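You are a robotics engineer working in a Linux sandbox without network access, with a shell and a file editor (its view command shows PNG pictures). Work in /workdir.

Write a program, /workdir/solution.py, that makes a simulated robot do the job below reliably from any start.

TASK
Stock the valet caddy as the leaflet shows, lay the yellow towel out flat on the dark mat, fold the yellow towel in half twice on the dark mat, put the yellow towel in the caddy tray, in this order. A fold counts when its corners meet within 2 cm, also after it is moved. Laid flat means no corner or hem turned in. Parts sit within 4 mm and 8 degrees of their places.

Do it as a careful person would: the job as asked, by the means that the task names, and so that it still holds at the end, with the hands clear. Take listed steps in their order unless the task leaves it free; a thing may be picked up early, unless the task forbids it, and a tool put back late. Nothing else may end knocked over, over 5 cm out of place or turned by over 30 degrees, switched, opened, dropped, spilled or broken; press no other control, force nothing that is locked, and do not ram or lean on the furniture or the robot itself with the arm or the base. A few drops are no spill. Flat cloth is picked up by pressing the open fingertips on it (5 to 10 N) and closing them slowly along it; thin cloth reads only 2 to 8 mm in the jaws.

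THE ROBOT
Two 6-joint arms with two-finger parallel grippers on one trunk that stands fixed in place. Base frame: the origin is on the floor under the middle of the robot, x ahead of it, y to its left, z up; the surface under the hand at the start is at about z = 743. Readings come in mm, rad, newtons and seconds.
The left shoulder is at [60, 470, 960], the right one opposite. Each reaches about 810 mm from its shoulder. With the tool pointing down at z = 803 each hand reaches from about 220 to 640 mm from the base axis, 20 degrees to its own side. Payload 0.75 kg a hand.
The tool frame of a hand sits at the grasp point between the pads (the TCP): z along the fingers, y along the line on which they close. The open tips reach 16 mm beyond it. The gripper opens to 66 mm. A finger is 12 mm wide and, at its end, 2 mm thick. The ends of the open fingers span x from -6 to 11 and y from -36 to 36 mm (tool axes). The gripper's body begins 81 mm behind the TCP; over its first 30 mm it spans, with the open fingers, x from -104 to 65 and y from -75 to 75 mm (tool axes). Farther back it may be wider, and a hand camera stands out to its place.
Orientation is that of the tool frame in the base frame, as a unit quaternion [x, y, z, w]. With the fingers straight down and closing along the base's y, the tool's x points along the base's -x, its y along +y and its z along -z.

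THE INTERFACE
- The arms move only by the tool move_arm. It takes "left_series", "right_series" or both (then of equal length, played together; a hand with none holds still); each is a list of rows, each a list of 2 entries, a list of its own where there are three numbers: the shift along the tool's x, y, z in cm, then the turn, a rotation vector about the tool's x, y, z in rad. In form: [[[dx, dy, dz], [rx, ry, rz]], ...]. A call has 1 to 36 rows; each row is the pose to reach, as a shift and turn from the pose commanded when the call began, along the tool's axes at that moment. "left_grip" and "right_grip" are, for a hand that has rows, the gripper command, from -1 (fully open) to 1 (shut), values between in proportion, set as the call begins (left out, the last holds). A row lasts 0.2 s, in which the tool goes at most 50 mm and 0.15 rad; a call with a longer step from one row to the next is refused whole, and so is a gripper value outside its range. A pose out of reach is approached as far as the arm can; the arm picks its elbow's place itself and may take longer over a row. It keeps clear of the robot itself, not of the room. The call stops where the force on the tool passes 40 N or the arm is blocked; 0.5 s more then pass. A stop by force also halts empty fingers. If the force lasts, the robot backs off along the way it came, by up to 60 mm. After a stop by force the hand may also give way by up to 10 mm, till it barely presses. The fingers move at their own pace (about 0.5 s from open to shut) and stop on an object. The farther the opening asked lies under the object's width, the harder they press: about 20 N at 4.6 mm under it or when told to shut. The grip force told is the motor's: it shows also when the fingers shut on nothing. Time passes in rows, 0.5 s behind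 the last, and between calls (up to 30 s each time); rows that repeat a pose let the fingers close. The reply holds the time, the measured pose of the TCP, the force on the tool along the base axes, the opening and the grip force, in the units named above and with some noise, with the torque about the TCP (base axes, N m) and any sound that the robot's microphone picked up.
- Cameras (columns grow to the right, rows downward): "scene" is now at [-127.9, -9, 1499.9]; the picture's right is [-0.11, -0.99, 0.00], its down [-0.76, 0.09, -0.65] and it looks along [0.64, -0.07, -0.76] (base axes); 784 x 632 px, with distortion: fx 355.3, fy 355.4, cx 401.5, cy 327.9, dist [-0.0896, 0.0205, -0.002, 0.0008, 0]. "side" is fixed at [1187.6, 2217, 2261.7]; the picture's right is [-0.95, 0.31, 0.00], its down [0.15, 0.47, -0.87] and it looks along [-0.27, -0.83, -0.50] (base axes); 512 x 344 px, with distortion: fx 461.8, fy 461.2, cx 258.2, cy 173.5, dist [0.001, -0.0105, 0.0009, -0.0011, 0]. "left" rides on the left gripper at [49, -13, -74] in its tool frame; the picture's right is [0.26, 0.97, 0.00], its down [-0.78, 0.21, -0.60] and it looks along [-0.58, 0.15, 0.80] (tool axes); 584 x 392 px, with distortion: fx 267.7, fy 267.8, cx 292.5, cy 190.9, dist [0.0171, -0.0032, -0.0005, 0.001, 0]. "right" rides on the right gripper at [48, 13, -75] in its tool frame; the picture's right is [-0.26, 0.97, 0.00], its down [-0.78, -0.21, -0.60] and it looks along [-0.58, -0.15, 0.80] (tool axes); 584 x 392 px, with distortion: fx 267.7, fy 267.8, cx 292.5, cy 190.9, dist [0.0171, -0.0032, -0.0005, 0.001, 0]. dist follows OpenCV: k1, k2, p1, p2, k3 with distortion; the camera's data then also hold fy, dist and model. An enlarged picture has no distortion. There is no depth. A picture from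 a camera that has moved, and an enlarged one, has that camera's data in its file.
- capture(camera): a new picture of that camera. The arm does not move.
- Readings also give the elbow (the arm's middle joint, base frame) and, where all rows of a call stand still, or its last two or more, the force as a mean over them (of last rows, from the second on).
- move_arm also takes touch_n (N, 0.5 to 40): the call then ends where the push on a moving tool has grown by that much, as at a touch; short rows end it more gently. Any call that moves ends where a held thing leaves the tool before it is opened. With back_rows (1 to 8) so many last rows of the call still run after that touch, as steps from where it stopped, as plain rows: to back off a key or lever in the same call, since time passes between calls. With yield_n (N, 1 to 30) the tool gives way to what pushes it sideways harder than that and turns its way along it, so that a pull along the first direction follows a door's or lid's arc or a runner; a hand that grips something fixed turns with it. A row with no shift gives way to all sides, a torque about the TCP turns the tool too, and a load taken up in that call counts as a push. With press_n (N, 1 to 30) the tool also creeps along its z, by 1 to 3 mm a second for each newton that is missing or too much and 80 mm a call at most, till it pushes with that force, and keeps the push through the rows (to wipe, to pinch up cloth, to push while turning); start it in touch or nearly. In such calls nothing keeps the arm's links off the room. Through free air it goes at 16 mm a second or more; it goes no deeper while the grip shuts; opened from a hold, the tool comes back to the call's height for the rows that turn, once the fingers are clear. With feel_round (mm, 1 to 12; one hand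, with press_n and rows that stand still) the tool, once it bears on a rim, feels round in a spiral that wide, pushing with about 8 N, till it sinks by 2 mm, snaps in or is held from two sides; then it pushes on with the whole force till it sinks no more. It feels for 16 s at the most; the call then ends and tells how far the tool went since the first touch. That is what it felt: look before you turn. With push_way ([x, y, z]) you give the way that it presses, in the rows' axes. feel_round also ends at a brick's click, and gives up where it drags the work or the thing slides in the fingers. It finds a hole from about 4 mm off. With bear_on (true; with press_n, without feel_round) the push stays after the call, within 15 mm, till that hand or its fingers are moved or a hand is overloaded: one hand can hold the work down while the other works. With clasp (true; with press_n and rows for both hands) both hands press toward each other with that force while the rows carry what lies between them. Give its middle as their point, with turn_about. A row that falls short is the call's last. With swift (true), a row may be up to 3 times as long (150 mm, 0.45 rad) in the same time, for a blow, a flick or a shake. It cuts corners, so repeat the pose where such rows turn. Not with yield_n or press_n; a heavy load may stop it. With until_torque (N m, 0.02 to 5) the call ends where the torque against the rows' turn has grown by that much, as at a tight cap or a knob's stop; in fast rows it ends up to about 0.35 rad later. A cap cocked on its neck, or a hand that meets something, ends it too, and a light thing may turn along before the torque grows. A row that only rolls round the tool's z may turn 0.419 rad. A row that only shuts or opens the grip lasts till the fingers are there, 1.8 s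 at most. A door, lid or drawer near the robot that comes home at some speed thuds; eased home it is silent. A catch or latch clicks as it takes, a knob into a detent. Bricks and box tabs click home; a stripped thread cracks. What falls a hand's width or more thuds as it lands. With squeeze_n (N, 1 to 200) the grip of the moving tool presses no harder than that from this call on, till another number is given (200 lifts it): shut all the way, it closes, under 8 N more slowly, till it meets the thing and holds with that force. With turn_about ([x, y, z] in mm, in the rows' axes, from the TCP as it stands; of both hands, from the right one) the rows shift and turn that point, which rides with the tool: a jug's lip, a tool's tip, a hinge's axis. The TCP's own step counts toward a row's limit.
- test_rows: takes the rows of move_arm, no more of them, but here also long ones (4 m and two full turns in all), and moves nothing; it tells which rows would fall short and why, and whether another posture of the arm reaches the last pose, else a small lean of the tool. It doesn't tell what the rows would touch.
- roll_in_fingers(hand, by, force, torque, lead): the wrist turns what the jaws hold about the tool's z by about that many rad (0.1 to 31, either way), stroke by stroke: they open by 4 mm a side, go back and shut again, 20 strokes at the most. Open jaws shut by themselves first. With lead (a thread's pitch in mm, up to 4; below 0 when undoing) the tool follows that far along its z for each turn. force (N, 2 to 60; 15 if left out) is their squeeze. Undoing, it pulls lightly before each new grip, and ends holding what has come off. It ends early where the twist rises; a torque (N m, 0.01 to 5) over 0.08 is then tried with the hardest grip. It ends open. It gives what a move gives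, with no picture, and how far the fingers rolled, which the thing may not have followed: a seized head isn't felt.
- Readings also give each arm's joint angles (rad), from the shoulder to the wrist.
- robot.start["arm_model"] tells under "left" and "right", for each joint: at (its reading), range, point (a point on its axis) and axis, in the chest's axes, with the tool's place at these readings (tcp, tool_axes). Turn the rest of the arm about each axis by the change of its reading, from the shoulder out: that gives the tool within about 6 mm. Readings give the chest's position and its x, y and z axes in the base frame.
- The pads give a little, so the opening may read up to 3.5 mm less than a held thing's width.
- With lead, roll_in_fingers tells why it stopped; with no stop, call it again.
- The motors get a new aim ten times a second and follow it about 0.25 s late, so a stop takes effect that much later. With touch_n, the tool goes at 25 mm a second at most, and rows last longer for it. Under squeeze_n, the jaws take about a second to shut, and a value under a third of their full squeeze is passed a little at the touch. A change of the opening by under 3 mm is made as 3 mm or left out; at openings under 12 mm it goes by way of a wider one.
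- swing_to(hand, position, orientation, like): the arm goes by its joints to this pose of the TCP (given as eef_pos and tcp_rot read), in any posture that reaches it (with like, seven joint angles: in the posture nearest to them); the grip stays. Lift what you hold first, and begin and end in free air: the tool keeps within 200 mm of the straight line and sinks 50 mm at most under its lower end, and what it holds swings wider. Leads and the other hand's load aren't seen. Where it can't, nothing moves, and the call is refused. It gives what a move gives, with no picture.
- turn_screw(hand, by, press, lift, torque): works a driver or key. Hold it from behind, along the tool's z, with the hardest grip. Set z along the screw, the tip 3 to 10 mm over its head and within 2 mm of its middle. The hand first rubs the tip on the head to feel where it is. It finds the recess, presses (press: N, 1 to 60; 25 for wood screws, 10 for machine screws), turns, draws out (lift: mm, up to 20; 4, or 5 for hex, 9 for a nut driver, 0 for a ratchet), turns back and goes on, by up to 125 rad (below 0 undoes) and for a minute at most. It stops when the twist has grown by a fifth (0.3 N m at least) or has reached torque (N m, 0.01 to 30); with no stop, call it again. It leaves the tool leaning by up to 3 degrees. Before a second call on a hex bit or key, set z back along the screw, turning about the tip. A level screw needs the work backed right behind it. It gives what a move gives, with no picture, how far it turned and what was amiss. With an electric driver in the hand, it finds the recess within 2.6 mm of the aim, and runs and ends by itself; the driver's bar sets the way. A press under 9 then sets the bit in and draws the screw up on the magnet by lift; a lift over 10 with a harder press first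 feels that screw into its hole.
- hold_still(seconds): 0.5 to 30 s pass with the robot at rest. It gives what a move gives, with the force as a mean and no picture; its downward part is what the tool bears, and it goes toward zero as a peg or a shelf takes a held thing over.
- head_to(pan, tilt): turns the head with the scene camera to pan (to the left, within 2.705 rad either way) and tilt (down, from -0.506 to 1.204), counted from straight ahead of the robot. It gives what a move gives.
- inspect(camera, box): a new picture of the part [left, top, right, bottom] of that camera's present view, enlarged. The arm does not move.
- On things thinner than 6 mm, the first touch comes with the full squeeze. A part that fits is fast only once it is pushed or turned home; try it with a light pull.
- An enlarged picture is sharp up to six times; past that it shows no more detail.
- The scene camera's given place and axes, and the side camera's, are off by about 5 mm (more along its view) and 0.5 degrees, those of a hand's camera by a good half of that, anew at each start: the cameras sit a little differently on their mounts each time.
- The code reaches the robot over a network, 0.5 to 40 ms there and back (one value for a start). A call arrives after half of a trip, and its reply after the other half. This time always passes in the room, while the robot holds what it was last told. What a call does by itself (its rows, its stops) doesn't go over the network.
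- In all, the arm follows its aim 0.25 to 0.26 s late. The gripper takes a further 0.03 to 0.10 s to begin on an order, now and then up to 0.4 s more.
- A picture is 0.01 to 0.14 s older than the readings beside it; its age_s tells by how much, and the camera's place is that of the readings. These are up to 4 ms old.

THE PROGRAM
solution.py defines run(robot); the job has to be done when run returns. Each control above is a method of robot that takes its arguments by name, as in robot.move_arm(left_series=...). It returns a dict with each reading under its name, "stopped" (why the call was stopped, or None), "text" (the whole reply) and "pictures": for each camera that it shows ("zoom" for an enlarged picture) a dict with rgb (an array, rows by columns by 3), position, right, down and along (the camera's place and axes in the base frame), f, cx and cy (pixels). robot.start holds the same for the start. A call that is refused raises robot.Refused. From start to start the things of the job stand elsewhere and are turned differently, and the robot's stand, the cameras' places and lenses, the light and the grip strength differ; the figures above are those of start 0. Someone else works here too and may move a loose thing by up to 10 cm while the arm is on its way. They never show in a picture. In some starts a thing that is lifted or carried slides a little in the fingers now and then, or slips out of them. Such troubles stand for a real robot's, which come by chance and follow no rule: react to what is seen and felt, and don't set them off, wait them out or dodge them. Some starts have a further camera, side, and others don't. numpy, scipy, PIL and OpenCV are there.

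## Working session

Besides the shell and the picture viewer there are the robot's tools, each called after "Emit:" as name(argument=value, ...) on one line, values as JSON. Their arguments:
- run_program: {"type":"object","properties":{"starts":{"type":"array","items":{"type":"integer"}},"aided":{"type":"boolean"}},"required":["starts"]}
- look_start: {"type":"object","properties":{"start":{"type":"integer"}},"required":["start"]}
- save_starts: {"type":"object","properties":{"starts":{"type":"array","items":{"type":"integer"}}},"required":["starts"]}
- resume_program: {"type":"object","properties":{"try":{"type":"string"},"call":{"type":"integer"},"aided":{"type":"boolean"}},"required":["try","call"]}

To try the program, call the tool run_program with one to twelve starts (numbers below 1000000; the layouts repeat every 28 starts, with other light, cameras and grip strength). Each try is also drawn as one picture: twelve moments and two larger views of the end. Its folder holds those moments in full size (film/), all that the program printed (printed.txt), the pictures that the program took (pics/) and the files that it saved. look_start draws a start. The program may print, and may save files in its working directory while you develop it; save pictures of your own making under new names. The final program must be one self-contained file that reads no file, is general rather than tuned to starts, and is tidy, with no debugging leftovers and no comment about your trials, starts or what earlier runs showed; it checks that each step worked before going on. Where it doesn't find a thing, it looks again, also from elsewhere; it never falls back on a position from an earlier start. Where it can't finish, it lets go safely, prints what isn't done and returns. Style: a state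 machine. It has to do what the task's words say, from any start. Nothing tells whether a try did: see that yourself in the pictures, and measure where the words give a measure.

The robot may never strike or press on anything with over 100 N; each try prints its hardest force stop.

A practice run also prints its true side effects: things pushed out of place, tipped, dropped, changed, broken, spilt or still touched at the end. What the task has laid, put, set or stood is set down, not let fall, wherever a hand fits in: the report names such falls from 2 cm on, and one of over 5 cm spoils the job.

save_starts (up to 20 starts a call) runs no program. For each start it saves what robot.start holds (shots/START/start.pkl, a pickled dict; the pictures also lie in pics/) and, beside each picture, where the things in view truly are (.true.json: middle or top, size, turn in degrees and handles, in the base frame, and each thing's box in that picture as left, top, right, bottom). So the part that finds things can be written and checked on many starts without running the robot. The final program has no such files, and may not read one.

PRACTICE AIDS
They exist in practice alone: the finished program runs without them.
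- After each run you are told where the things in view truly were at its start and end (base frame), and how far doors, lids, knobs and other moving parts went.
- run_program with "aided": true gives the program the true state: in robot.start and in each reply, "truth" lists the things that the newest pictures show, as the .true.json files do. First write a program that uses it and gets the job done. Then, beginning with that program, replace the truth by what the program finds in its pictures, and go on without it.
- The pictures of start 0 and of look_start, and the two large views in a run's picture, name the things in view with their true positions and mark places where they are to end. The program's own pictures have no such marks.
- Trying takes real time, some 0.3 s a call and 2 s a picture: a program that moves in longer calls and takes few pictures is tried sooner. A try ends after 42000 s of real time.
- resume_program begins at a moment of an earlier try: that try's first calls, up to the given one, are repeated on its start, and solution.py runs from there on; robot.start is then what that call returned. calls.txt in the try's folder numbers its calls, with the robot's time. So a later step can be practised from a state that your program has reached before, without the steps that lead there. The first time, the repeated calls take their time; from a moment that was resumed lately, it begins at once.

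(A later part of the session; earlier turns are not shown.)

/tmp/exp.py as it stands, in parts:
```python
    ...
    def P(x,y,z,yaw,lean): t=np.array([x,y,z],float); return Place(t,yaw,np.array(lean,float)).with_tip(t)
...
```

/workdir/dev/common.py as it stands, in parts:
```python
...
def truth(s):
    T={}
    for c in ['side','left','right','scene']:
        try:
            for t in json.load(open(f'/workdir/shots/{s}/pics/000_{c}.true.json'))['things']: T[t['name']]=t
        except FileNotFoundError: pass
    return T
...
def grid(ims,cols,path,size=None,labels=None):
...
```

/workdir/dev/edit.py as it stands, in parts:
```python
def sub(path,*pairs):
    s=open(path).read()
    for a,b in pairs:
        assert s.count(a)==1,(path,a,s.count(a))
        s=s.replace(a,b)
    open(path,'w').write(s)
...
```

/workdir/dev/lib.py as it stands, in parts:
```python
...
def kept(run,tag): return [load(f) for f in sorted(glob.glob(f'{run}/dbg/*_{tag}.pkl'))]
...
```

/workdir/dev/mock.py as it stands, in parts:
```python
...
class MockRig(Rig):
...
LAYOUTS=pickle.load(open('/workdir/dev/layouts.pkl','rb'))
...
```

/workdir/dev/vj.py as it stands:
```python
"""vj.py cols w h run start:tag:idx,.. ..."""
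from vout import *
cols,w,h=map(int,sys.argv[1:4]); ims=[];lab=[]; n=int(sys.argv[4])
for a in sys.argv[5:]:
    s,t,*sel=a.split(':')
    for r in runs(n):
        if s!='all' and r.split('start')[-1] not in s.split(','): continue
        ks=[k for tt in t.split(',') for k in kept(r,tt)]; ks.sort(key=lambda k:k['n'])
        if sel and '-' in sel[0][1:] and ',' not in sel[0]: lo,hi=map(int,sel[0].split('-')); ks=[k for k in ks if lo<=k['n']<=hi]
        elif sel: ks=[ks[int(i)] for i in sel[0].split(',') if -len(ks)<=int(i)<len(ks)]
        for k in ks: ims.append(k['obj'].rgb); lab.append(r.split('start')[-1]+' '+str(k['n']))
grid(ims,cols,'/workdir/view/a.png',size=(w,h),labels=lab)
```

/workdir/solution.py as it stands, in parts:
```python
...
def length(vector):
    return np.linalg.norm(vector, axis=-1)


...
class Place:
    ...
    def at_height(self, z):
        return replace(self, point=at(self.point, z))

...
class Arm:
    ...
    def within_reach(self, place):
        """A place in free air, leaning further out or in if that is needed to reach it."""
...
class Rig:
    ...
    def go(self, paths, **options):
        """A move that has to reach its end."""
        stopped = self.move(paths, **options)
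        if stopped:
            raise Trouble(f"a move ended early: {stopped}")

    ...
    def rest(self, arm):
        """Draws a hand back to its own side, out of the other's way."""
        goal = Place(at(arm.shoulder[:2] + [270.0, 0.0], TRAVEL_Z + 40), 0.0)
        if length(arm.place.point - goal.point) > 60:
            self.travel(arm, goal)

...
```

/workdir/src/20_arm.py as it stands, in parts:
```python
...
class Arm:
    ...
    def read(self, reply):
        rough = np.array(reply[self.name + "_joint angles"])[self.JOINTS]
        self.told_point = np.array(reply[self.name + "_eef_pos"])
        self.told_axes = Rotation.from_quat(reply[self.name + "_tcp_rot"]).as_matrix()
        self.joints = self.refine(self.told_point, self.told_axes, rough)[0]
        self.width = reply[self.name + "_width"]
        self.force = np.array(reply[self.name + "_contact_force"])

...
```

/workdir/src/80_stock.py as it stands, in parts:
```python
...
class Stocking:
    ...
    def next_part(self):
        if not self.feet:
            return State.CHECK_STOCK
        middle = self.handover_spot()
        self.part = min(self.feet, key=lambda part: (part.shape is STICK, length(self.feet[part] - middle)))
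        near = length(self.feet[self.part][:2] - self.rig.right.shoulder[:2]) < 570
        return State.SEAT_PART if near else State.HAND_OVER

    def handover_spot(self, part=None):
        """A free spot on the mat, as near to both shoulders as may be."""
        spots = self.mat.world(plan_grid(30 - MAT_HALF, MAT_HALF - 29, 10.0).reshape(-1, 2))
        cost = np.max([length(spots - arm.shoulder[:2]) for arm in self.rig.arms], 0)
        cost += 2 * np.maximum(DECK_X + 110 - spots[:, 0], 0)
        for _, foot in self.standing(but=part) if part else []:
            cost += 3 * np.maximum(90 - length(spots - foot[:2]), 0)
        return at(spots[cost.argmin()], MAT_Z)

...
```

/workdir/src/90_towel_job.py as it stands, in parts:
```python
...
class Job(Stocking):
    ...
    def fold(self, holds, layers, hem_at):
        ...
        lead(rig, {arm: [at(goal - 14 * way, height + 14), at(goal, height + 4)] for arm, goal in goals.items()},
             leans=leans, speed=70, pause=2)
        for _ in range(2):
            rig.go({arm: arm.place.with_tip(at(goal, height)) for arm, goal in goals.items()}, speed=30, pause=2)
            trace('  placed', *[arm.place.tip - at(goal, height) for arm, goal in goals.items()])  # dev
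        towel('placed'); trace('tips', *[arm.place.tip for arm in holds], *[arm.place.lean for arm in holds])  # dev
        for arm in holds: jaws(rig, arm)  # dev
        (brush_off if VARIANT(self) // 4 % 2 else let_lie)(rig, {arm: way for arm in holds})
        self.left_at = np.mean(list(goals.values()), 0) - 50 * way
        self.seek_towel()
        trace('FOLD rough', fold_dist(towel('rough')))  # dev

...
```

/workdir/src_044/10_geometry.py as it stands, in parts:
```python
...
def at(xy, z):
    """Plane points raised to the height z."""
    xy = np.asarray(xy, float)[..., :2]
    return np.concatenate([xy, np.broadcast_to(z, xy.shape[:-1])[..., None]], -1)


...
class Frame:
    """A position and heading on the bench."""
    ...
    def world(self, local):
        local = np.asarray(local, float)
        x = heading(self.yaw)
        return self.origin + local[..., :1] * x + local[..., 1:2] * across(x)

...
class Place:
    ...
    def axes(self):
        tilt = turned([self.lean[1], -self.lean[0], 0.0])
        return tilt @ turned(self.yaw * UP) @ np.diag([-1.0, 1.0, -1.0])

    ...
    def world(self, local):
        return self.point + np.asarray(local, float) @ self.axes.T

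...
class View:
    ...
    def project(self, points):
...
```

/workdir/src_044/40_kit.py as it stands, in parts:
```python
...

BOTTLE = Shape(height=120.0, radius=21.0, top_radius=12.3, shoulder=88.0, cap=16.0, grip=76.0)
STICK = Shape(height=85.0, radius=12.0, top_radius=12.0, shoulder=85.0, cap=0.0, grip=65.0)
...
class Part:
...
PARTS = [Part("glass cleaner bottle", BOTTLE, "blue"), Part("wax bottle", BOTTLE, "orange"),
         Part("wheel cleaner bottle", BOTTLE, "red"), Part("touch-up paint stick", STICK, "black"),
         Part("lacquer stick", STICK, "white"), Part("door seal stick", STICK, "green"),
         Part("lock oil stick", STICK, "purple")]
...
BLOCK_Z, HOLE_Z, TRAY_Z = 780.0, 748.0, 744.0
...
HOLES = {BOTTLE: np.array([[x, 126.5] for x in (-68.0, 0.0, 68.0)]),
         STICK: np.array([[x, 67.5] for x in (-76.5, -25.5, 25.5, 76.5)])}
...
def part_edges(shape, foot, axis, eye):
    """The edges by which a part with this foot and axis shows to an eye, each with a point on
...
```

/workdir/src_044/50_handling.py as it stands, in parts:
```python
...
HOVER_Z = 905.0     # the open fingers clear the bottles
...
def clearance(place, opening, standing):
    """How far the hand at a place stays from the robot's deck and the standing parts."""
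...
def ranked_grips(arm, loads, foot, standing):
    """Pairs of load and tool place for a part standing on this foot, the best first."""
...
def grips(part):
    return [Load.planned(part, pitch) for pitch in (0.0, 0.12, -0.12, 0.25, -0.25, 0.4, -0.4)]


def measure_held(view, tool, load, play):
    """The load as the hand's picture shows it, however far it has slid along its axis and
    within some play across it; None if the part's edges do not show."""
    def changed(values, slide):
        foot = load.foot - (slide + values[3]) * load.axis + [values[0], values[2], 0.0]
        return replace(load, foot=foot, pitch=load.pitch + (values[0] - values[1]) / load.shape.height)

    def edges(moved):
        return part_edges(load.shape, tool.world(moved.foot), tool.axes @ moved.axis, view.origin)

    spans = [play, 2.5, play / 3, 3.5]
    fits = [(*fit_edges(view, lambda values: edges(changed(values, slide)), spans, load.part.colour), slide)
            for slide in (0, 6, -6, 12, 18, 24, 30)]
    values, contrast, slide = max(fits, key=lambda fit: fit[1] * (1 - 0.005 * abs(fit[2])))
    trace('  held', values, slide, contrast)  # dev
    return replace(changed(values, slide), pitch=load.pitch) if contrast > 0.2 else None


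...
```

View /workdir/view/a.png

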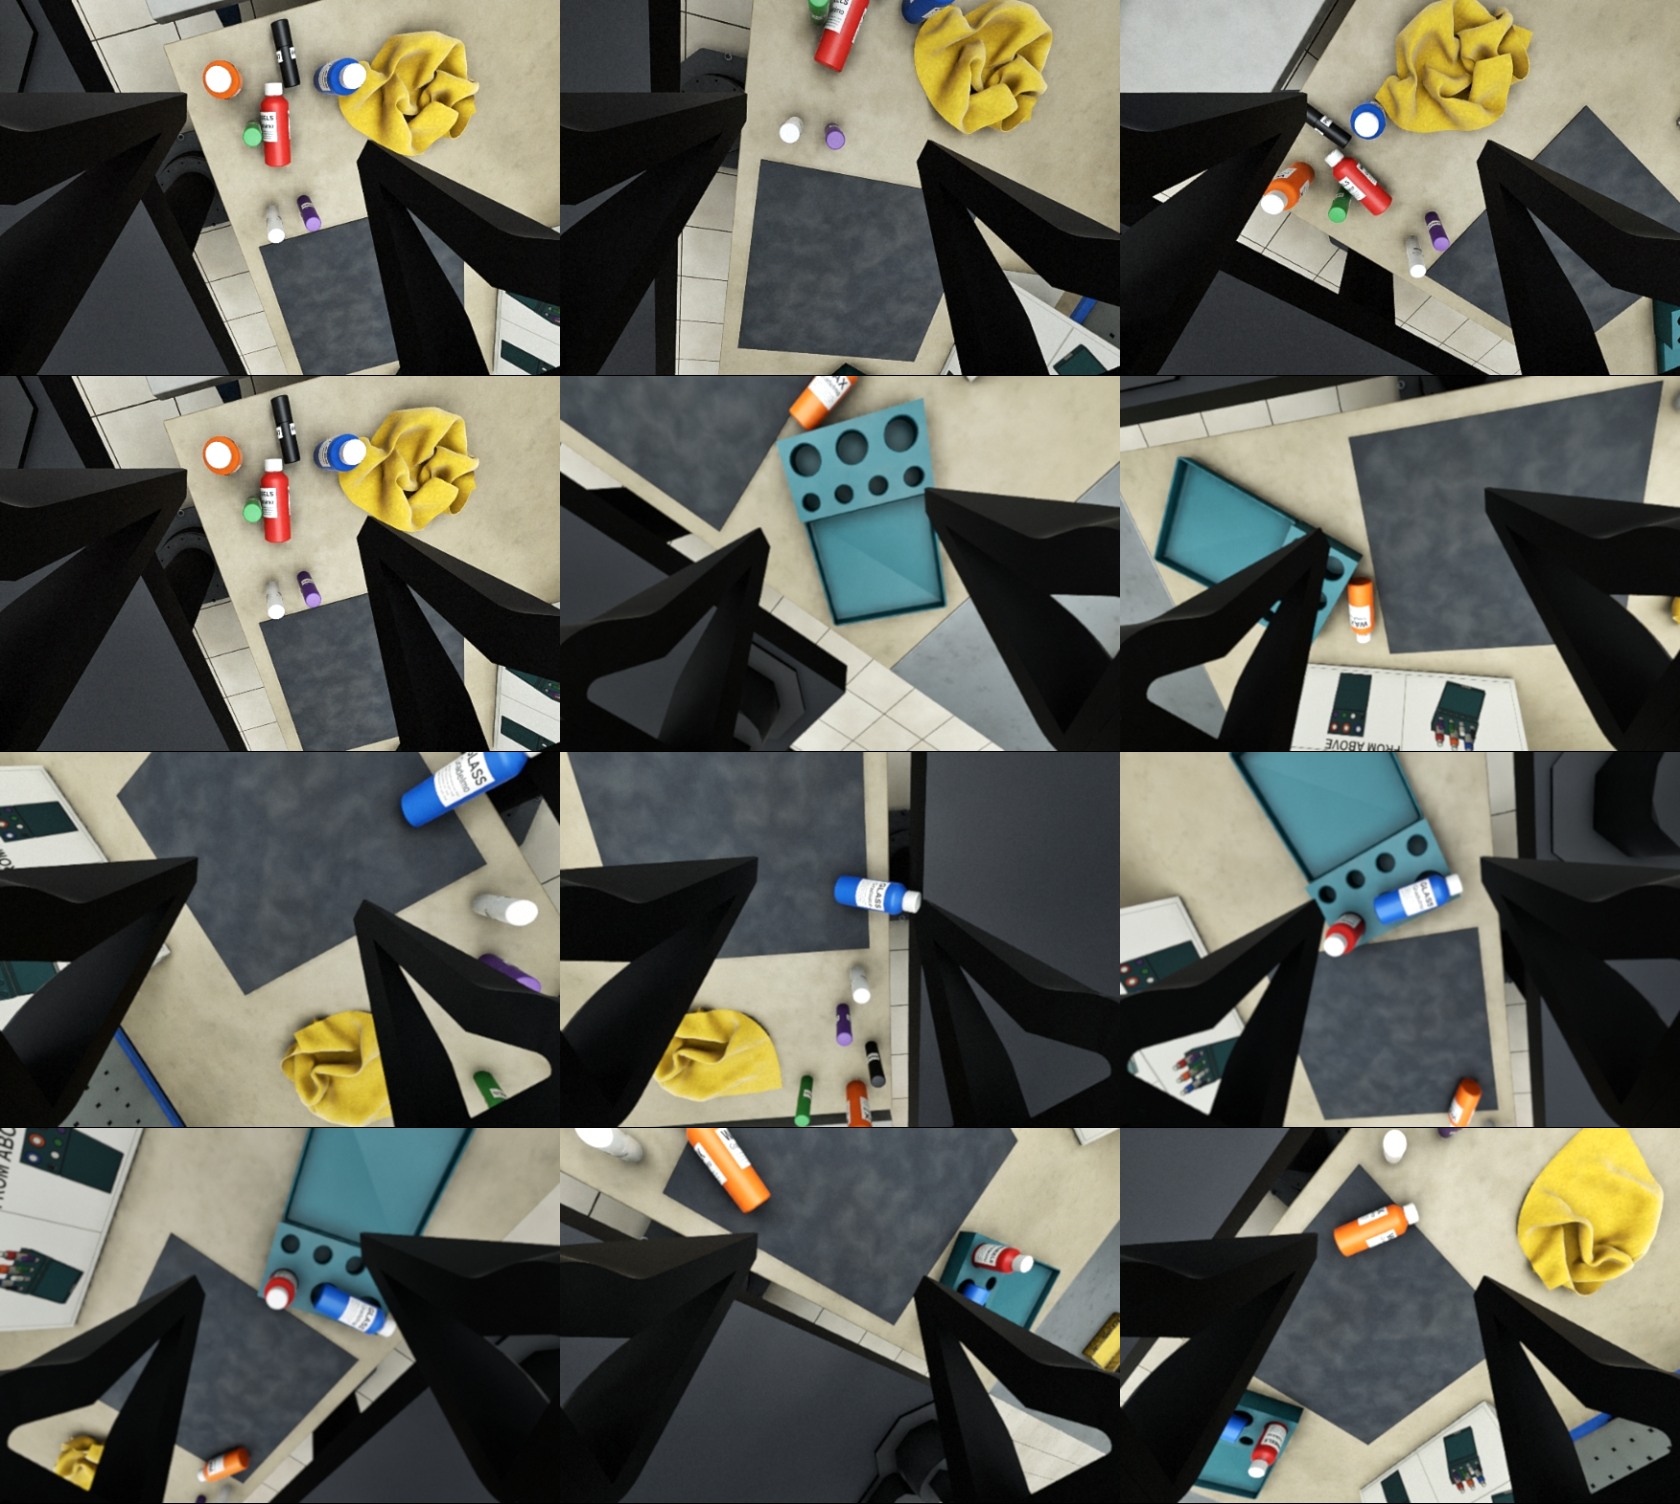

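```bash
cd /workdir; cat > dev/sl.py <<'E'
import glob,re,collections
D=collections.defaultdict(list)
for d in sorted(glob.glob('/workdir/runs/*_start*')):
    try: L=open(d+'/log.txt').read().split('\n')
    except: continue
    ev=[];n=0;w=0;k=0
    for l in L:
        if '== FIND_TOWEL' in l: break
        m=re.search(r'  shut ([\d.]+)',l)
        if m: n+=1; w='B' if float(m[1])>32 else 's'; k=0
        m=re.search(r'  held \[.*,(-?[\d.]+)\] (-?\d+) ([\d.]+)',l)
        if m:
            s=float(m[1])+int(m[2]); k+=1
            if s>7: ev.append(f'{n}{w}{k}:{s:.0f}')
        if 'left the tool' in l and n: ev.append(f'{n}{w}:OUT')
    if n>=1: D[int(d.split('start')[1].split('_')[0])].append(d.split('/')[-1][:3]+f'({n})'+' '.join(ev))
for s in sorted(D): print(s,' | '.join(D[s]))
E
python3 dev/sl.py
```

```text
0 019(8)
1 019(6) | 044(14)
3 016(8) | 019(14)4B1:27 7s1:8 | 044(4)
4 044(14)
5 016(1) | 019(16)1B:OUT | 044(1)1B1:26 1B:OUT
6 019(18)
7 044(14)
8 016(15)12s2:27 13s1:26
11 016(14)1B2:30 14s4:21 14s5:16 14s:OUT | 044(14)
12 019(13) | 044(4)2B:OUT
13 016(14)
14 040(19)5B1:27
15 040(14)14s2:12
16 040(14) | 044(14)
17 040(15)13s1:16
18 040(17)12s2:26 | 044(7)4B:OUT 5B1:32 5B2:25
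19 040(14)14s2:29
20 040(18)10s1:10
21 040(14)2B1:24 10s2:29
22 040(17)15s1:18 | 044(14)4B2:10
23 040(14)
24 040(14)
25 040(14) | 044(14)
26 044(14)
```

```bash
cd /workdir/dev; cat > g1.py <<'E'
from mock import *
rig=MockRig(); arm=rig.right
for grip in (76,66,63):
    sh=replace(BOTTLE,grip=float(grip)); part=Part('b',sh,'red'); out=[]
    for n in (0,3,5,12,22):
        mat,c,yaw=LAYOUTS[n]; F=Frame(np.array(c),yaw); H=[at(F.world(h),HOLE_Z) for h in HOLES[BOTTLE]]
        r=[]
        for i in range(3):
            st=[(sh,H[j]) for j in range(3) if j!=i]
            load,place=next(ranked_grips(arm,grips(part),H[i],st)); r.append((round(clearance(place,load.opening,st)),load.pitch))
        out.append(r)
    print(grip,out)
    r=[]
    for n in range(0,28,3):
        T=truth(n); P={p:np.array(T[p.name]['centre']) for p in PARTS if p.name in T}
        for p in list(P)[:3]:
            st=[(q.shape,at(P[q],740.)) for q in P if q is not p]
            load,place=next(ranked_grips(rig.left,grips(part),at(P[p],740.),st)); r.append(round(clearance(place,load.opening,st)))
    print('  pick',sorted(r))
E
time python3 g1.py; python3 vj.py 4 420 282 044 1:held:0-3
```

```text
76 [[(28, 0.0), (18, 0.0), (25, 0.0)], [(26, 0.0), (18, 0.0), (26, 0.0)], [(26, 0.0), (18, 0.0), (24, -0.12)], [(25, 0.0), (18, 0.0), (25, 0.0)], [(14, 0.0), (13, 0.0), (10, 0.0)]]
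  pick [16, 17, 18, 18, 20, 20, 21, 22, 22, 22, 24, 25, 25, 25, 25, 26, 26, 26, 27, 27, 27, 29, 29, 30, 32, 32, 37, 52, 53, 53]
66 [[(27, 0.0), (8, 0.0), (27, 0.0)], [(25, 0.0), (8, 0.0), (27, 0.0)], [(25, 0.0), (8, 0.0), (14, -0.12)], [(27, 0.0), (8, 0.0), (27, 0.0)], [(16, 0.0), (8, 0.0), (8, 0.0)]]
  pick [15, 17, 17, 17, 18, 18, 19, 20, 22, 23, 23, 24, 25, 25, 25, 25, 25, 26, 26, 27, 27, 27, 27, 27, 27, 29, 32, 43, 43, 43]
63 [[(24, 0.0), (11, -0.12), (24, 0.0)], [(24, 0.0), (7, 0.0), (24, 0.0)], [(24, 0.0), (12, -0.12), (12, -0.12)], [(24, 0.0), (13, -0.12), (24, 0.0)], [(16, 0.0), (8, -0.12), (6, 0.0)]]
  pick [14, 14, 17, 18, 18, 19, 19, 20, 20, 21, 23, 24, 24, 24, 24, 24, 24, 24, 24, 24, 25, 25, 25, 25, 26, 29, 32, 40, 40, 40]
real	0m35.966s
user	0m36.120s
sys	0m0.044s
Traceback (most recent call last):
  File "/workdir/dev/vj.py", line 12, in <module>
    grid(ims,cols,'/workdir/view/a.png',size=(w,h),labels=lab)
    ~~~~^^^^^^^^^^^^^^^^^^^^^^^^^^^^^^^^^^^^^^^^^^^^^^^^^^^^^^
  File "/workdir/dev/common.py", line 29, in grid
    cv2.imwrite(path,np.vstack([np.hstack(out[i:i+cols]) for i in range(0,len(out),cols)])[:,:,::-1])
                     ~~~~~~~~~^^^^^^^^^^^^^^^^^^^^^^^^^^^^^^^^^^^^^^^^^^^^^^^^^^^^^^^^^^^^
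ValueError: need at least one array to concatenate
```

View /workdir/view/a.png

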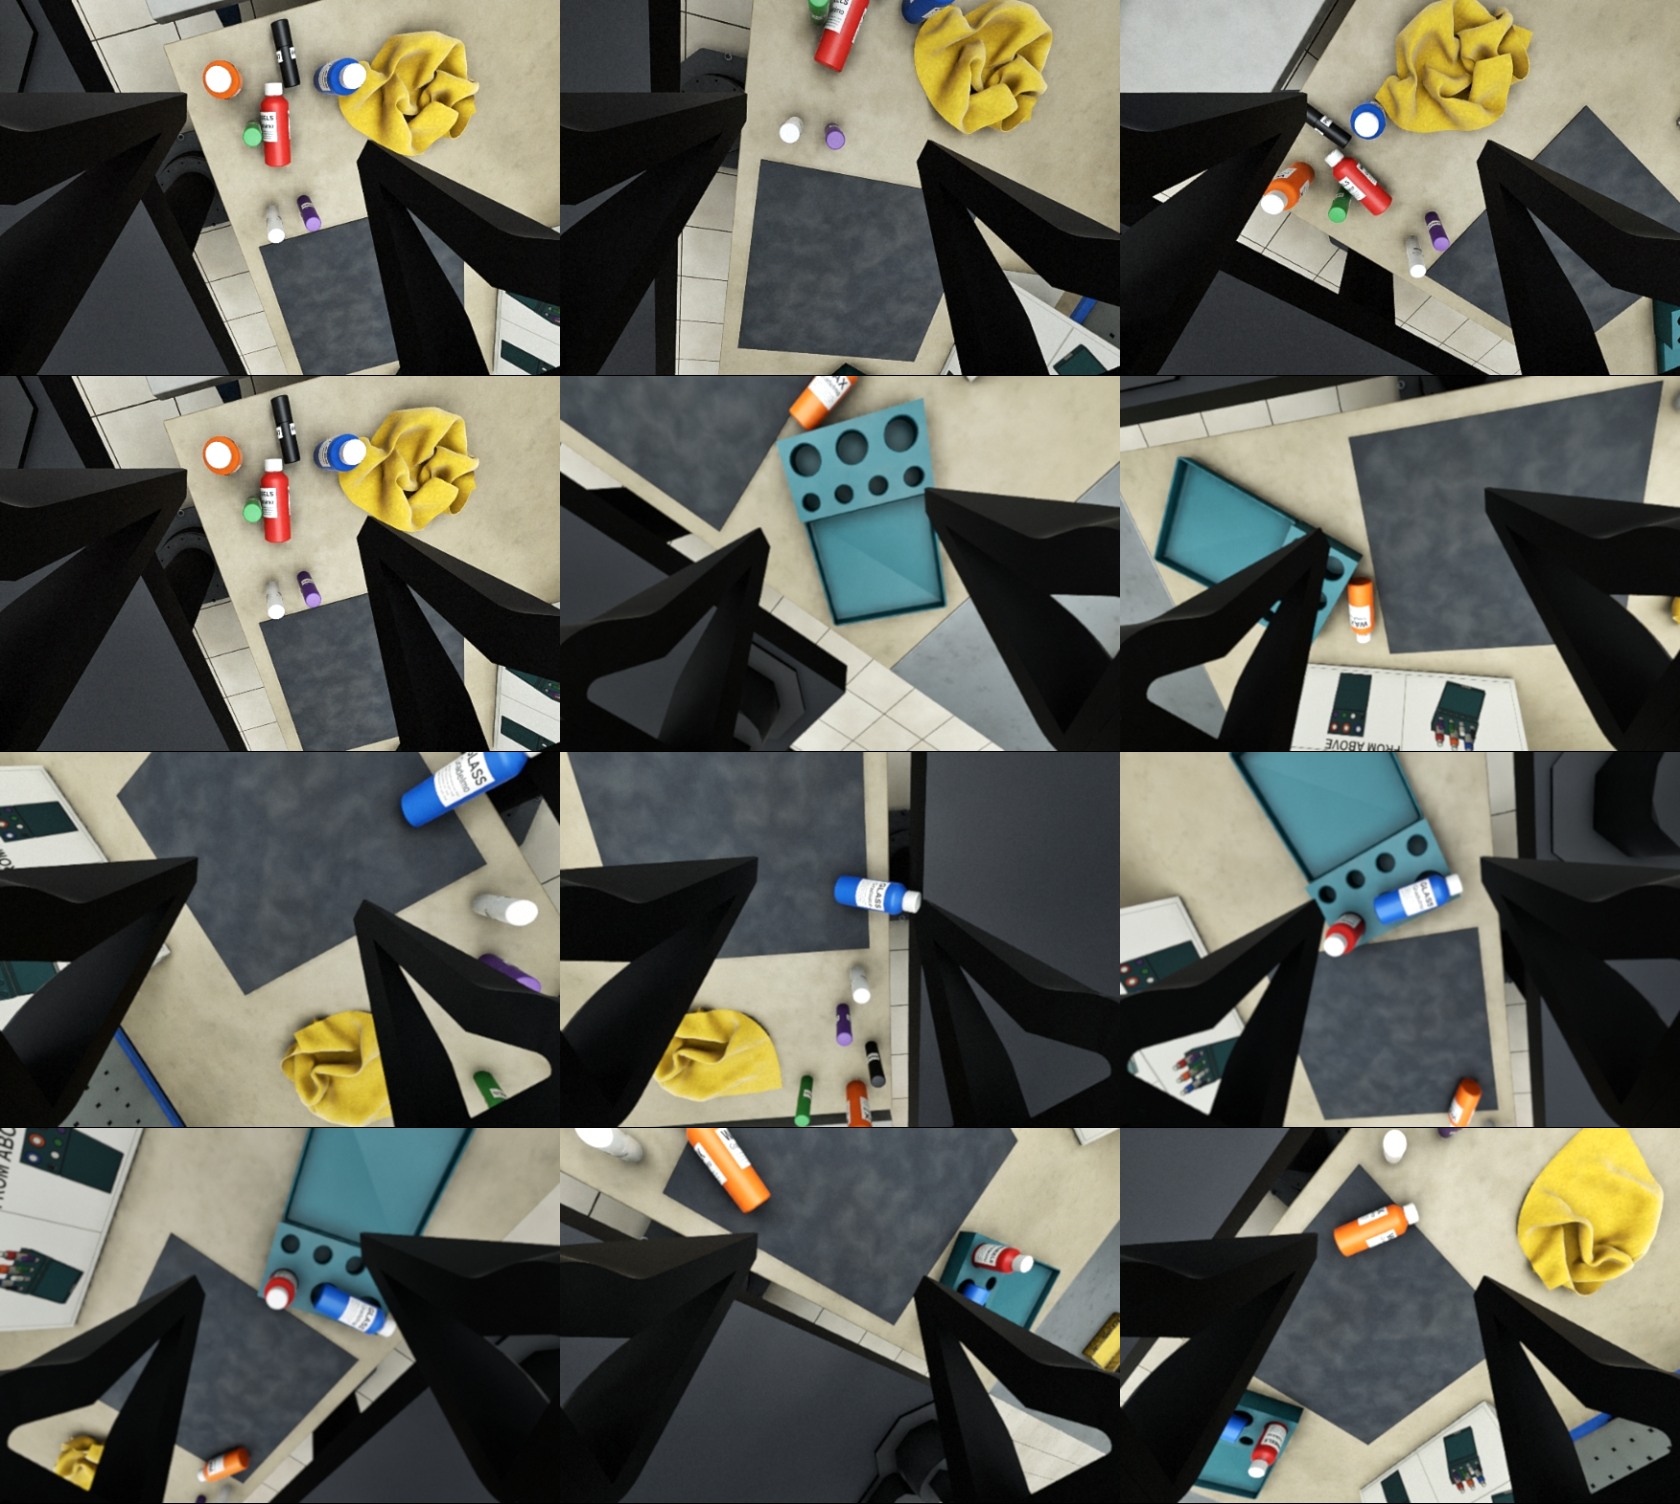

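```bash
cd /workdir/dev; cat vj.py; cat > g2.py <<'E'
from lib import *
ims=[]
for k in kept('/workdir/runs/044_start1','held')[:4]:
    v=k['obj']; im=v.rgb.copy(); tool=k['tool']
    for g,c in ((76,(0,255,0)),(66,(255,0,255))):
        e=part_edges(BOTTLE,tool.world([0,0,g]),tool.axes@[0,0,-1.],v.origin)
        for p in v.project(e[:,0]): cv2.circle(im,tuple(int(x) for x in p),1,c,-1)
    ims.append(im)
grid(ims[1::2],2,'/workdir/view/a.png')
E
python3 g2.py
```

```text
"""vj.py cols w h run start:tag:idx,.. ..."""
from vout import *
cols,w,h=map(int,sys.argv[1:4]); ims=[];lab=[]; n=int(sys.argv[4])
for a in sys.argv[5:]:
    s,t,*sel=a.split(':')
    for r in runs(n):
        if s!='all' and r.split('start')[-1] not in s.split(','): continue
        ks=[k for tt in t.split(',') for k in kept(r,tt)]; ks.sort(key=lambda k:k['n'])
        if sel and '-' in sel[0][1:] and ',' not in sel[0]: lo,hi=map(int,sel[0].split('-')); ks=[k for k in ks if lo<=k['n']<=hi]
        elif sel: ks=[ks[int(i)] for i in sel[0].split(',') if -len(ks)<=int(i)<len(ks)]
        for k in ks: ims.append(k['obj'].rgb); lab.append(r.split('start')[-1]+' '+str(k['n']))
grid(ims,cols,'/workdir/view/a.png',size=(w,h),labels=lab)
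```

View /workdir/view/a.png

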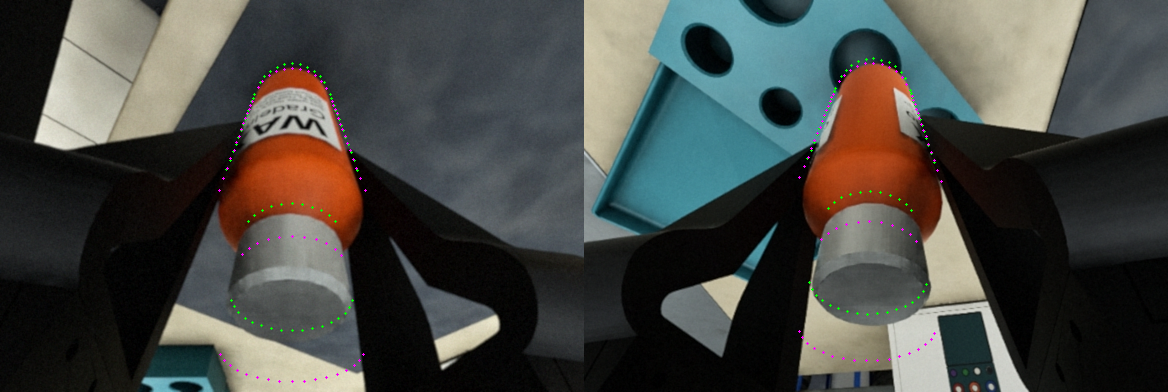

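```bash
cd /workdir/dev; python3 - <<'E'
from edit import *
sub('/workdir/src/40_kit.py',('cap=16.0, grip=76.0','cap=16.0, grip=66.0'))
sub('/workdir/src/50_handling.py',('(0, 6, -6, 12, 18, 24, 30)]','(0, 6, -6, 12, 18, 24, 30, 36)]'))
sub('/workdir/src/80_stock.py',('''        self.part = min(self.feet, key=lambda part: (part.shape is STICK, length(self.feet[part] - middle)))
''','''        self.part = min(self.feet, key=lambda part: (part.shape is STICK, self.layout[part][0] != 0,
                                                     length(self.feet[part] - middle)))
'''),('DECK_X + 110 - spots','DECK_X + 125 - spots'))
sub('/workdir/src/90_towel_job.py',('''        self.left_at = np.mean(list(goals.values()), 0) - 50 * way
''','''        rig.go({arm: arm.within_reach(arm.place.at_height(HOVER_Z)) for arm in holds})
        rig.rest(self.own_arm)
        self.left_at = np.mean(list(goals.values()), 0) - 50 * way
'''))
E
(for l in 5 22; do python3 dry2.py -f $l 3 & done; wait); cd ..; dev/b.sh full; python3 -c "import ast;ast.parse(open('solution.py').read())"
```

```text
5 [485.0, -160.0] 11 ok 6 0.75
22 [385.0, 40.0] 5 ok 6 0.88
3 [385.0, -10.0] 7 ok 6 0.68
3 [385.0, -10.0] 7 ok 6 0.68
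```

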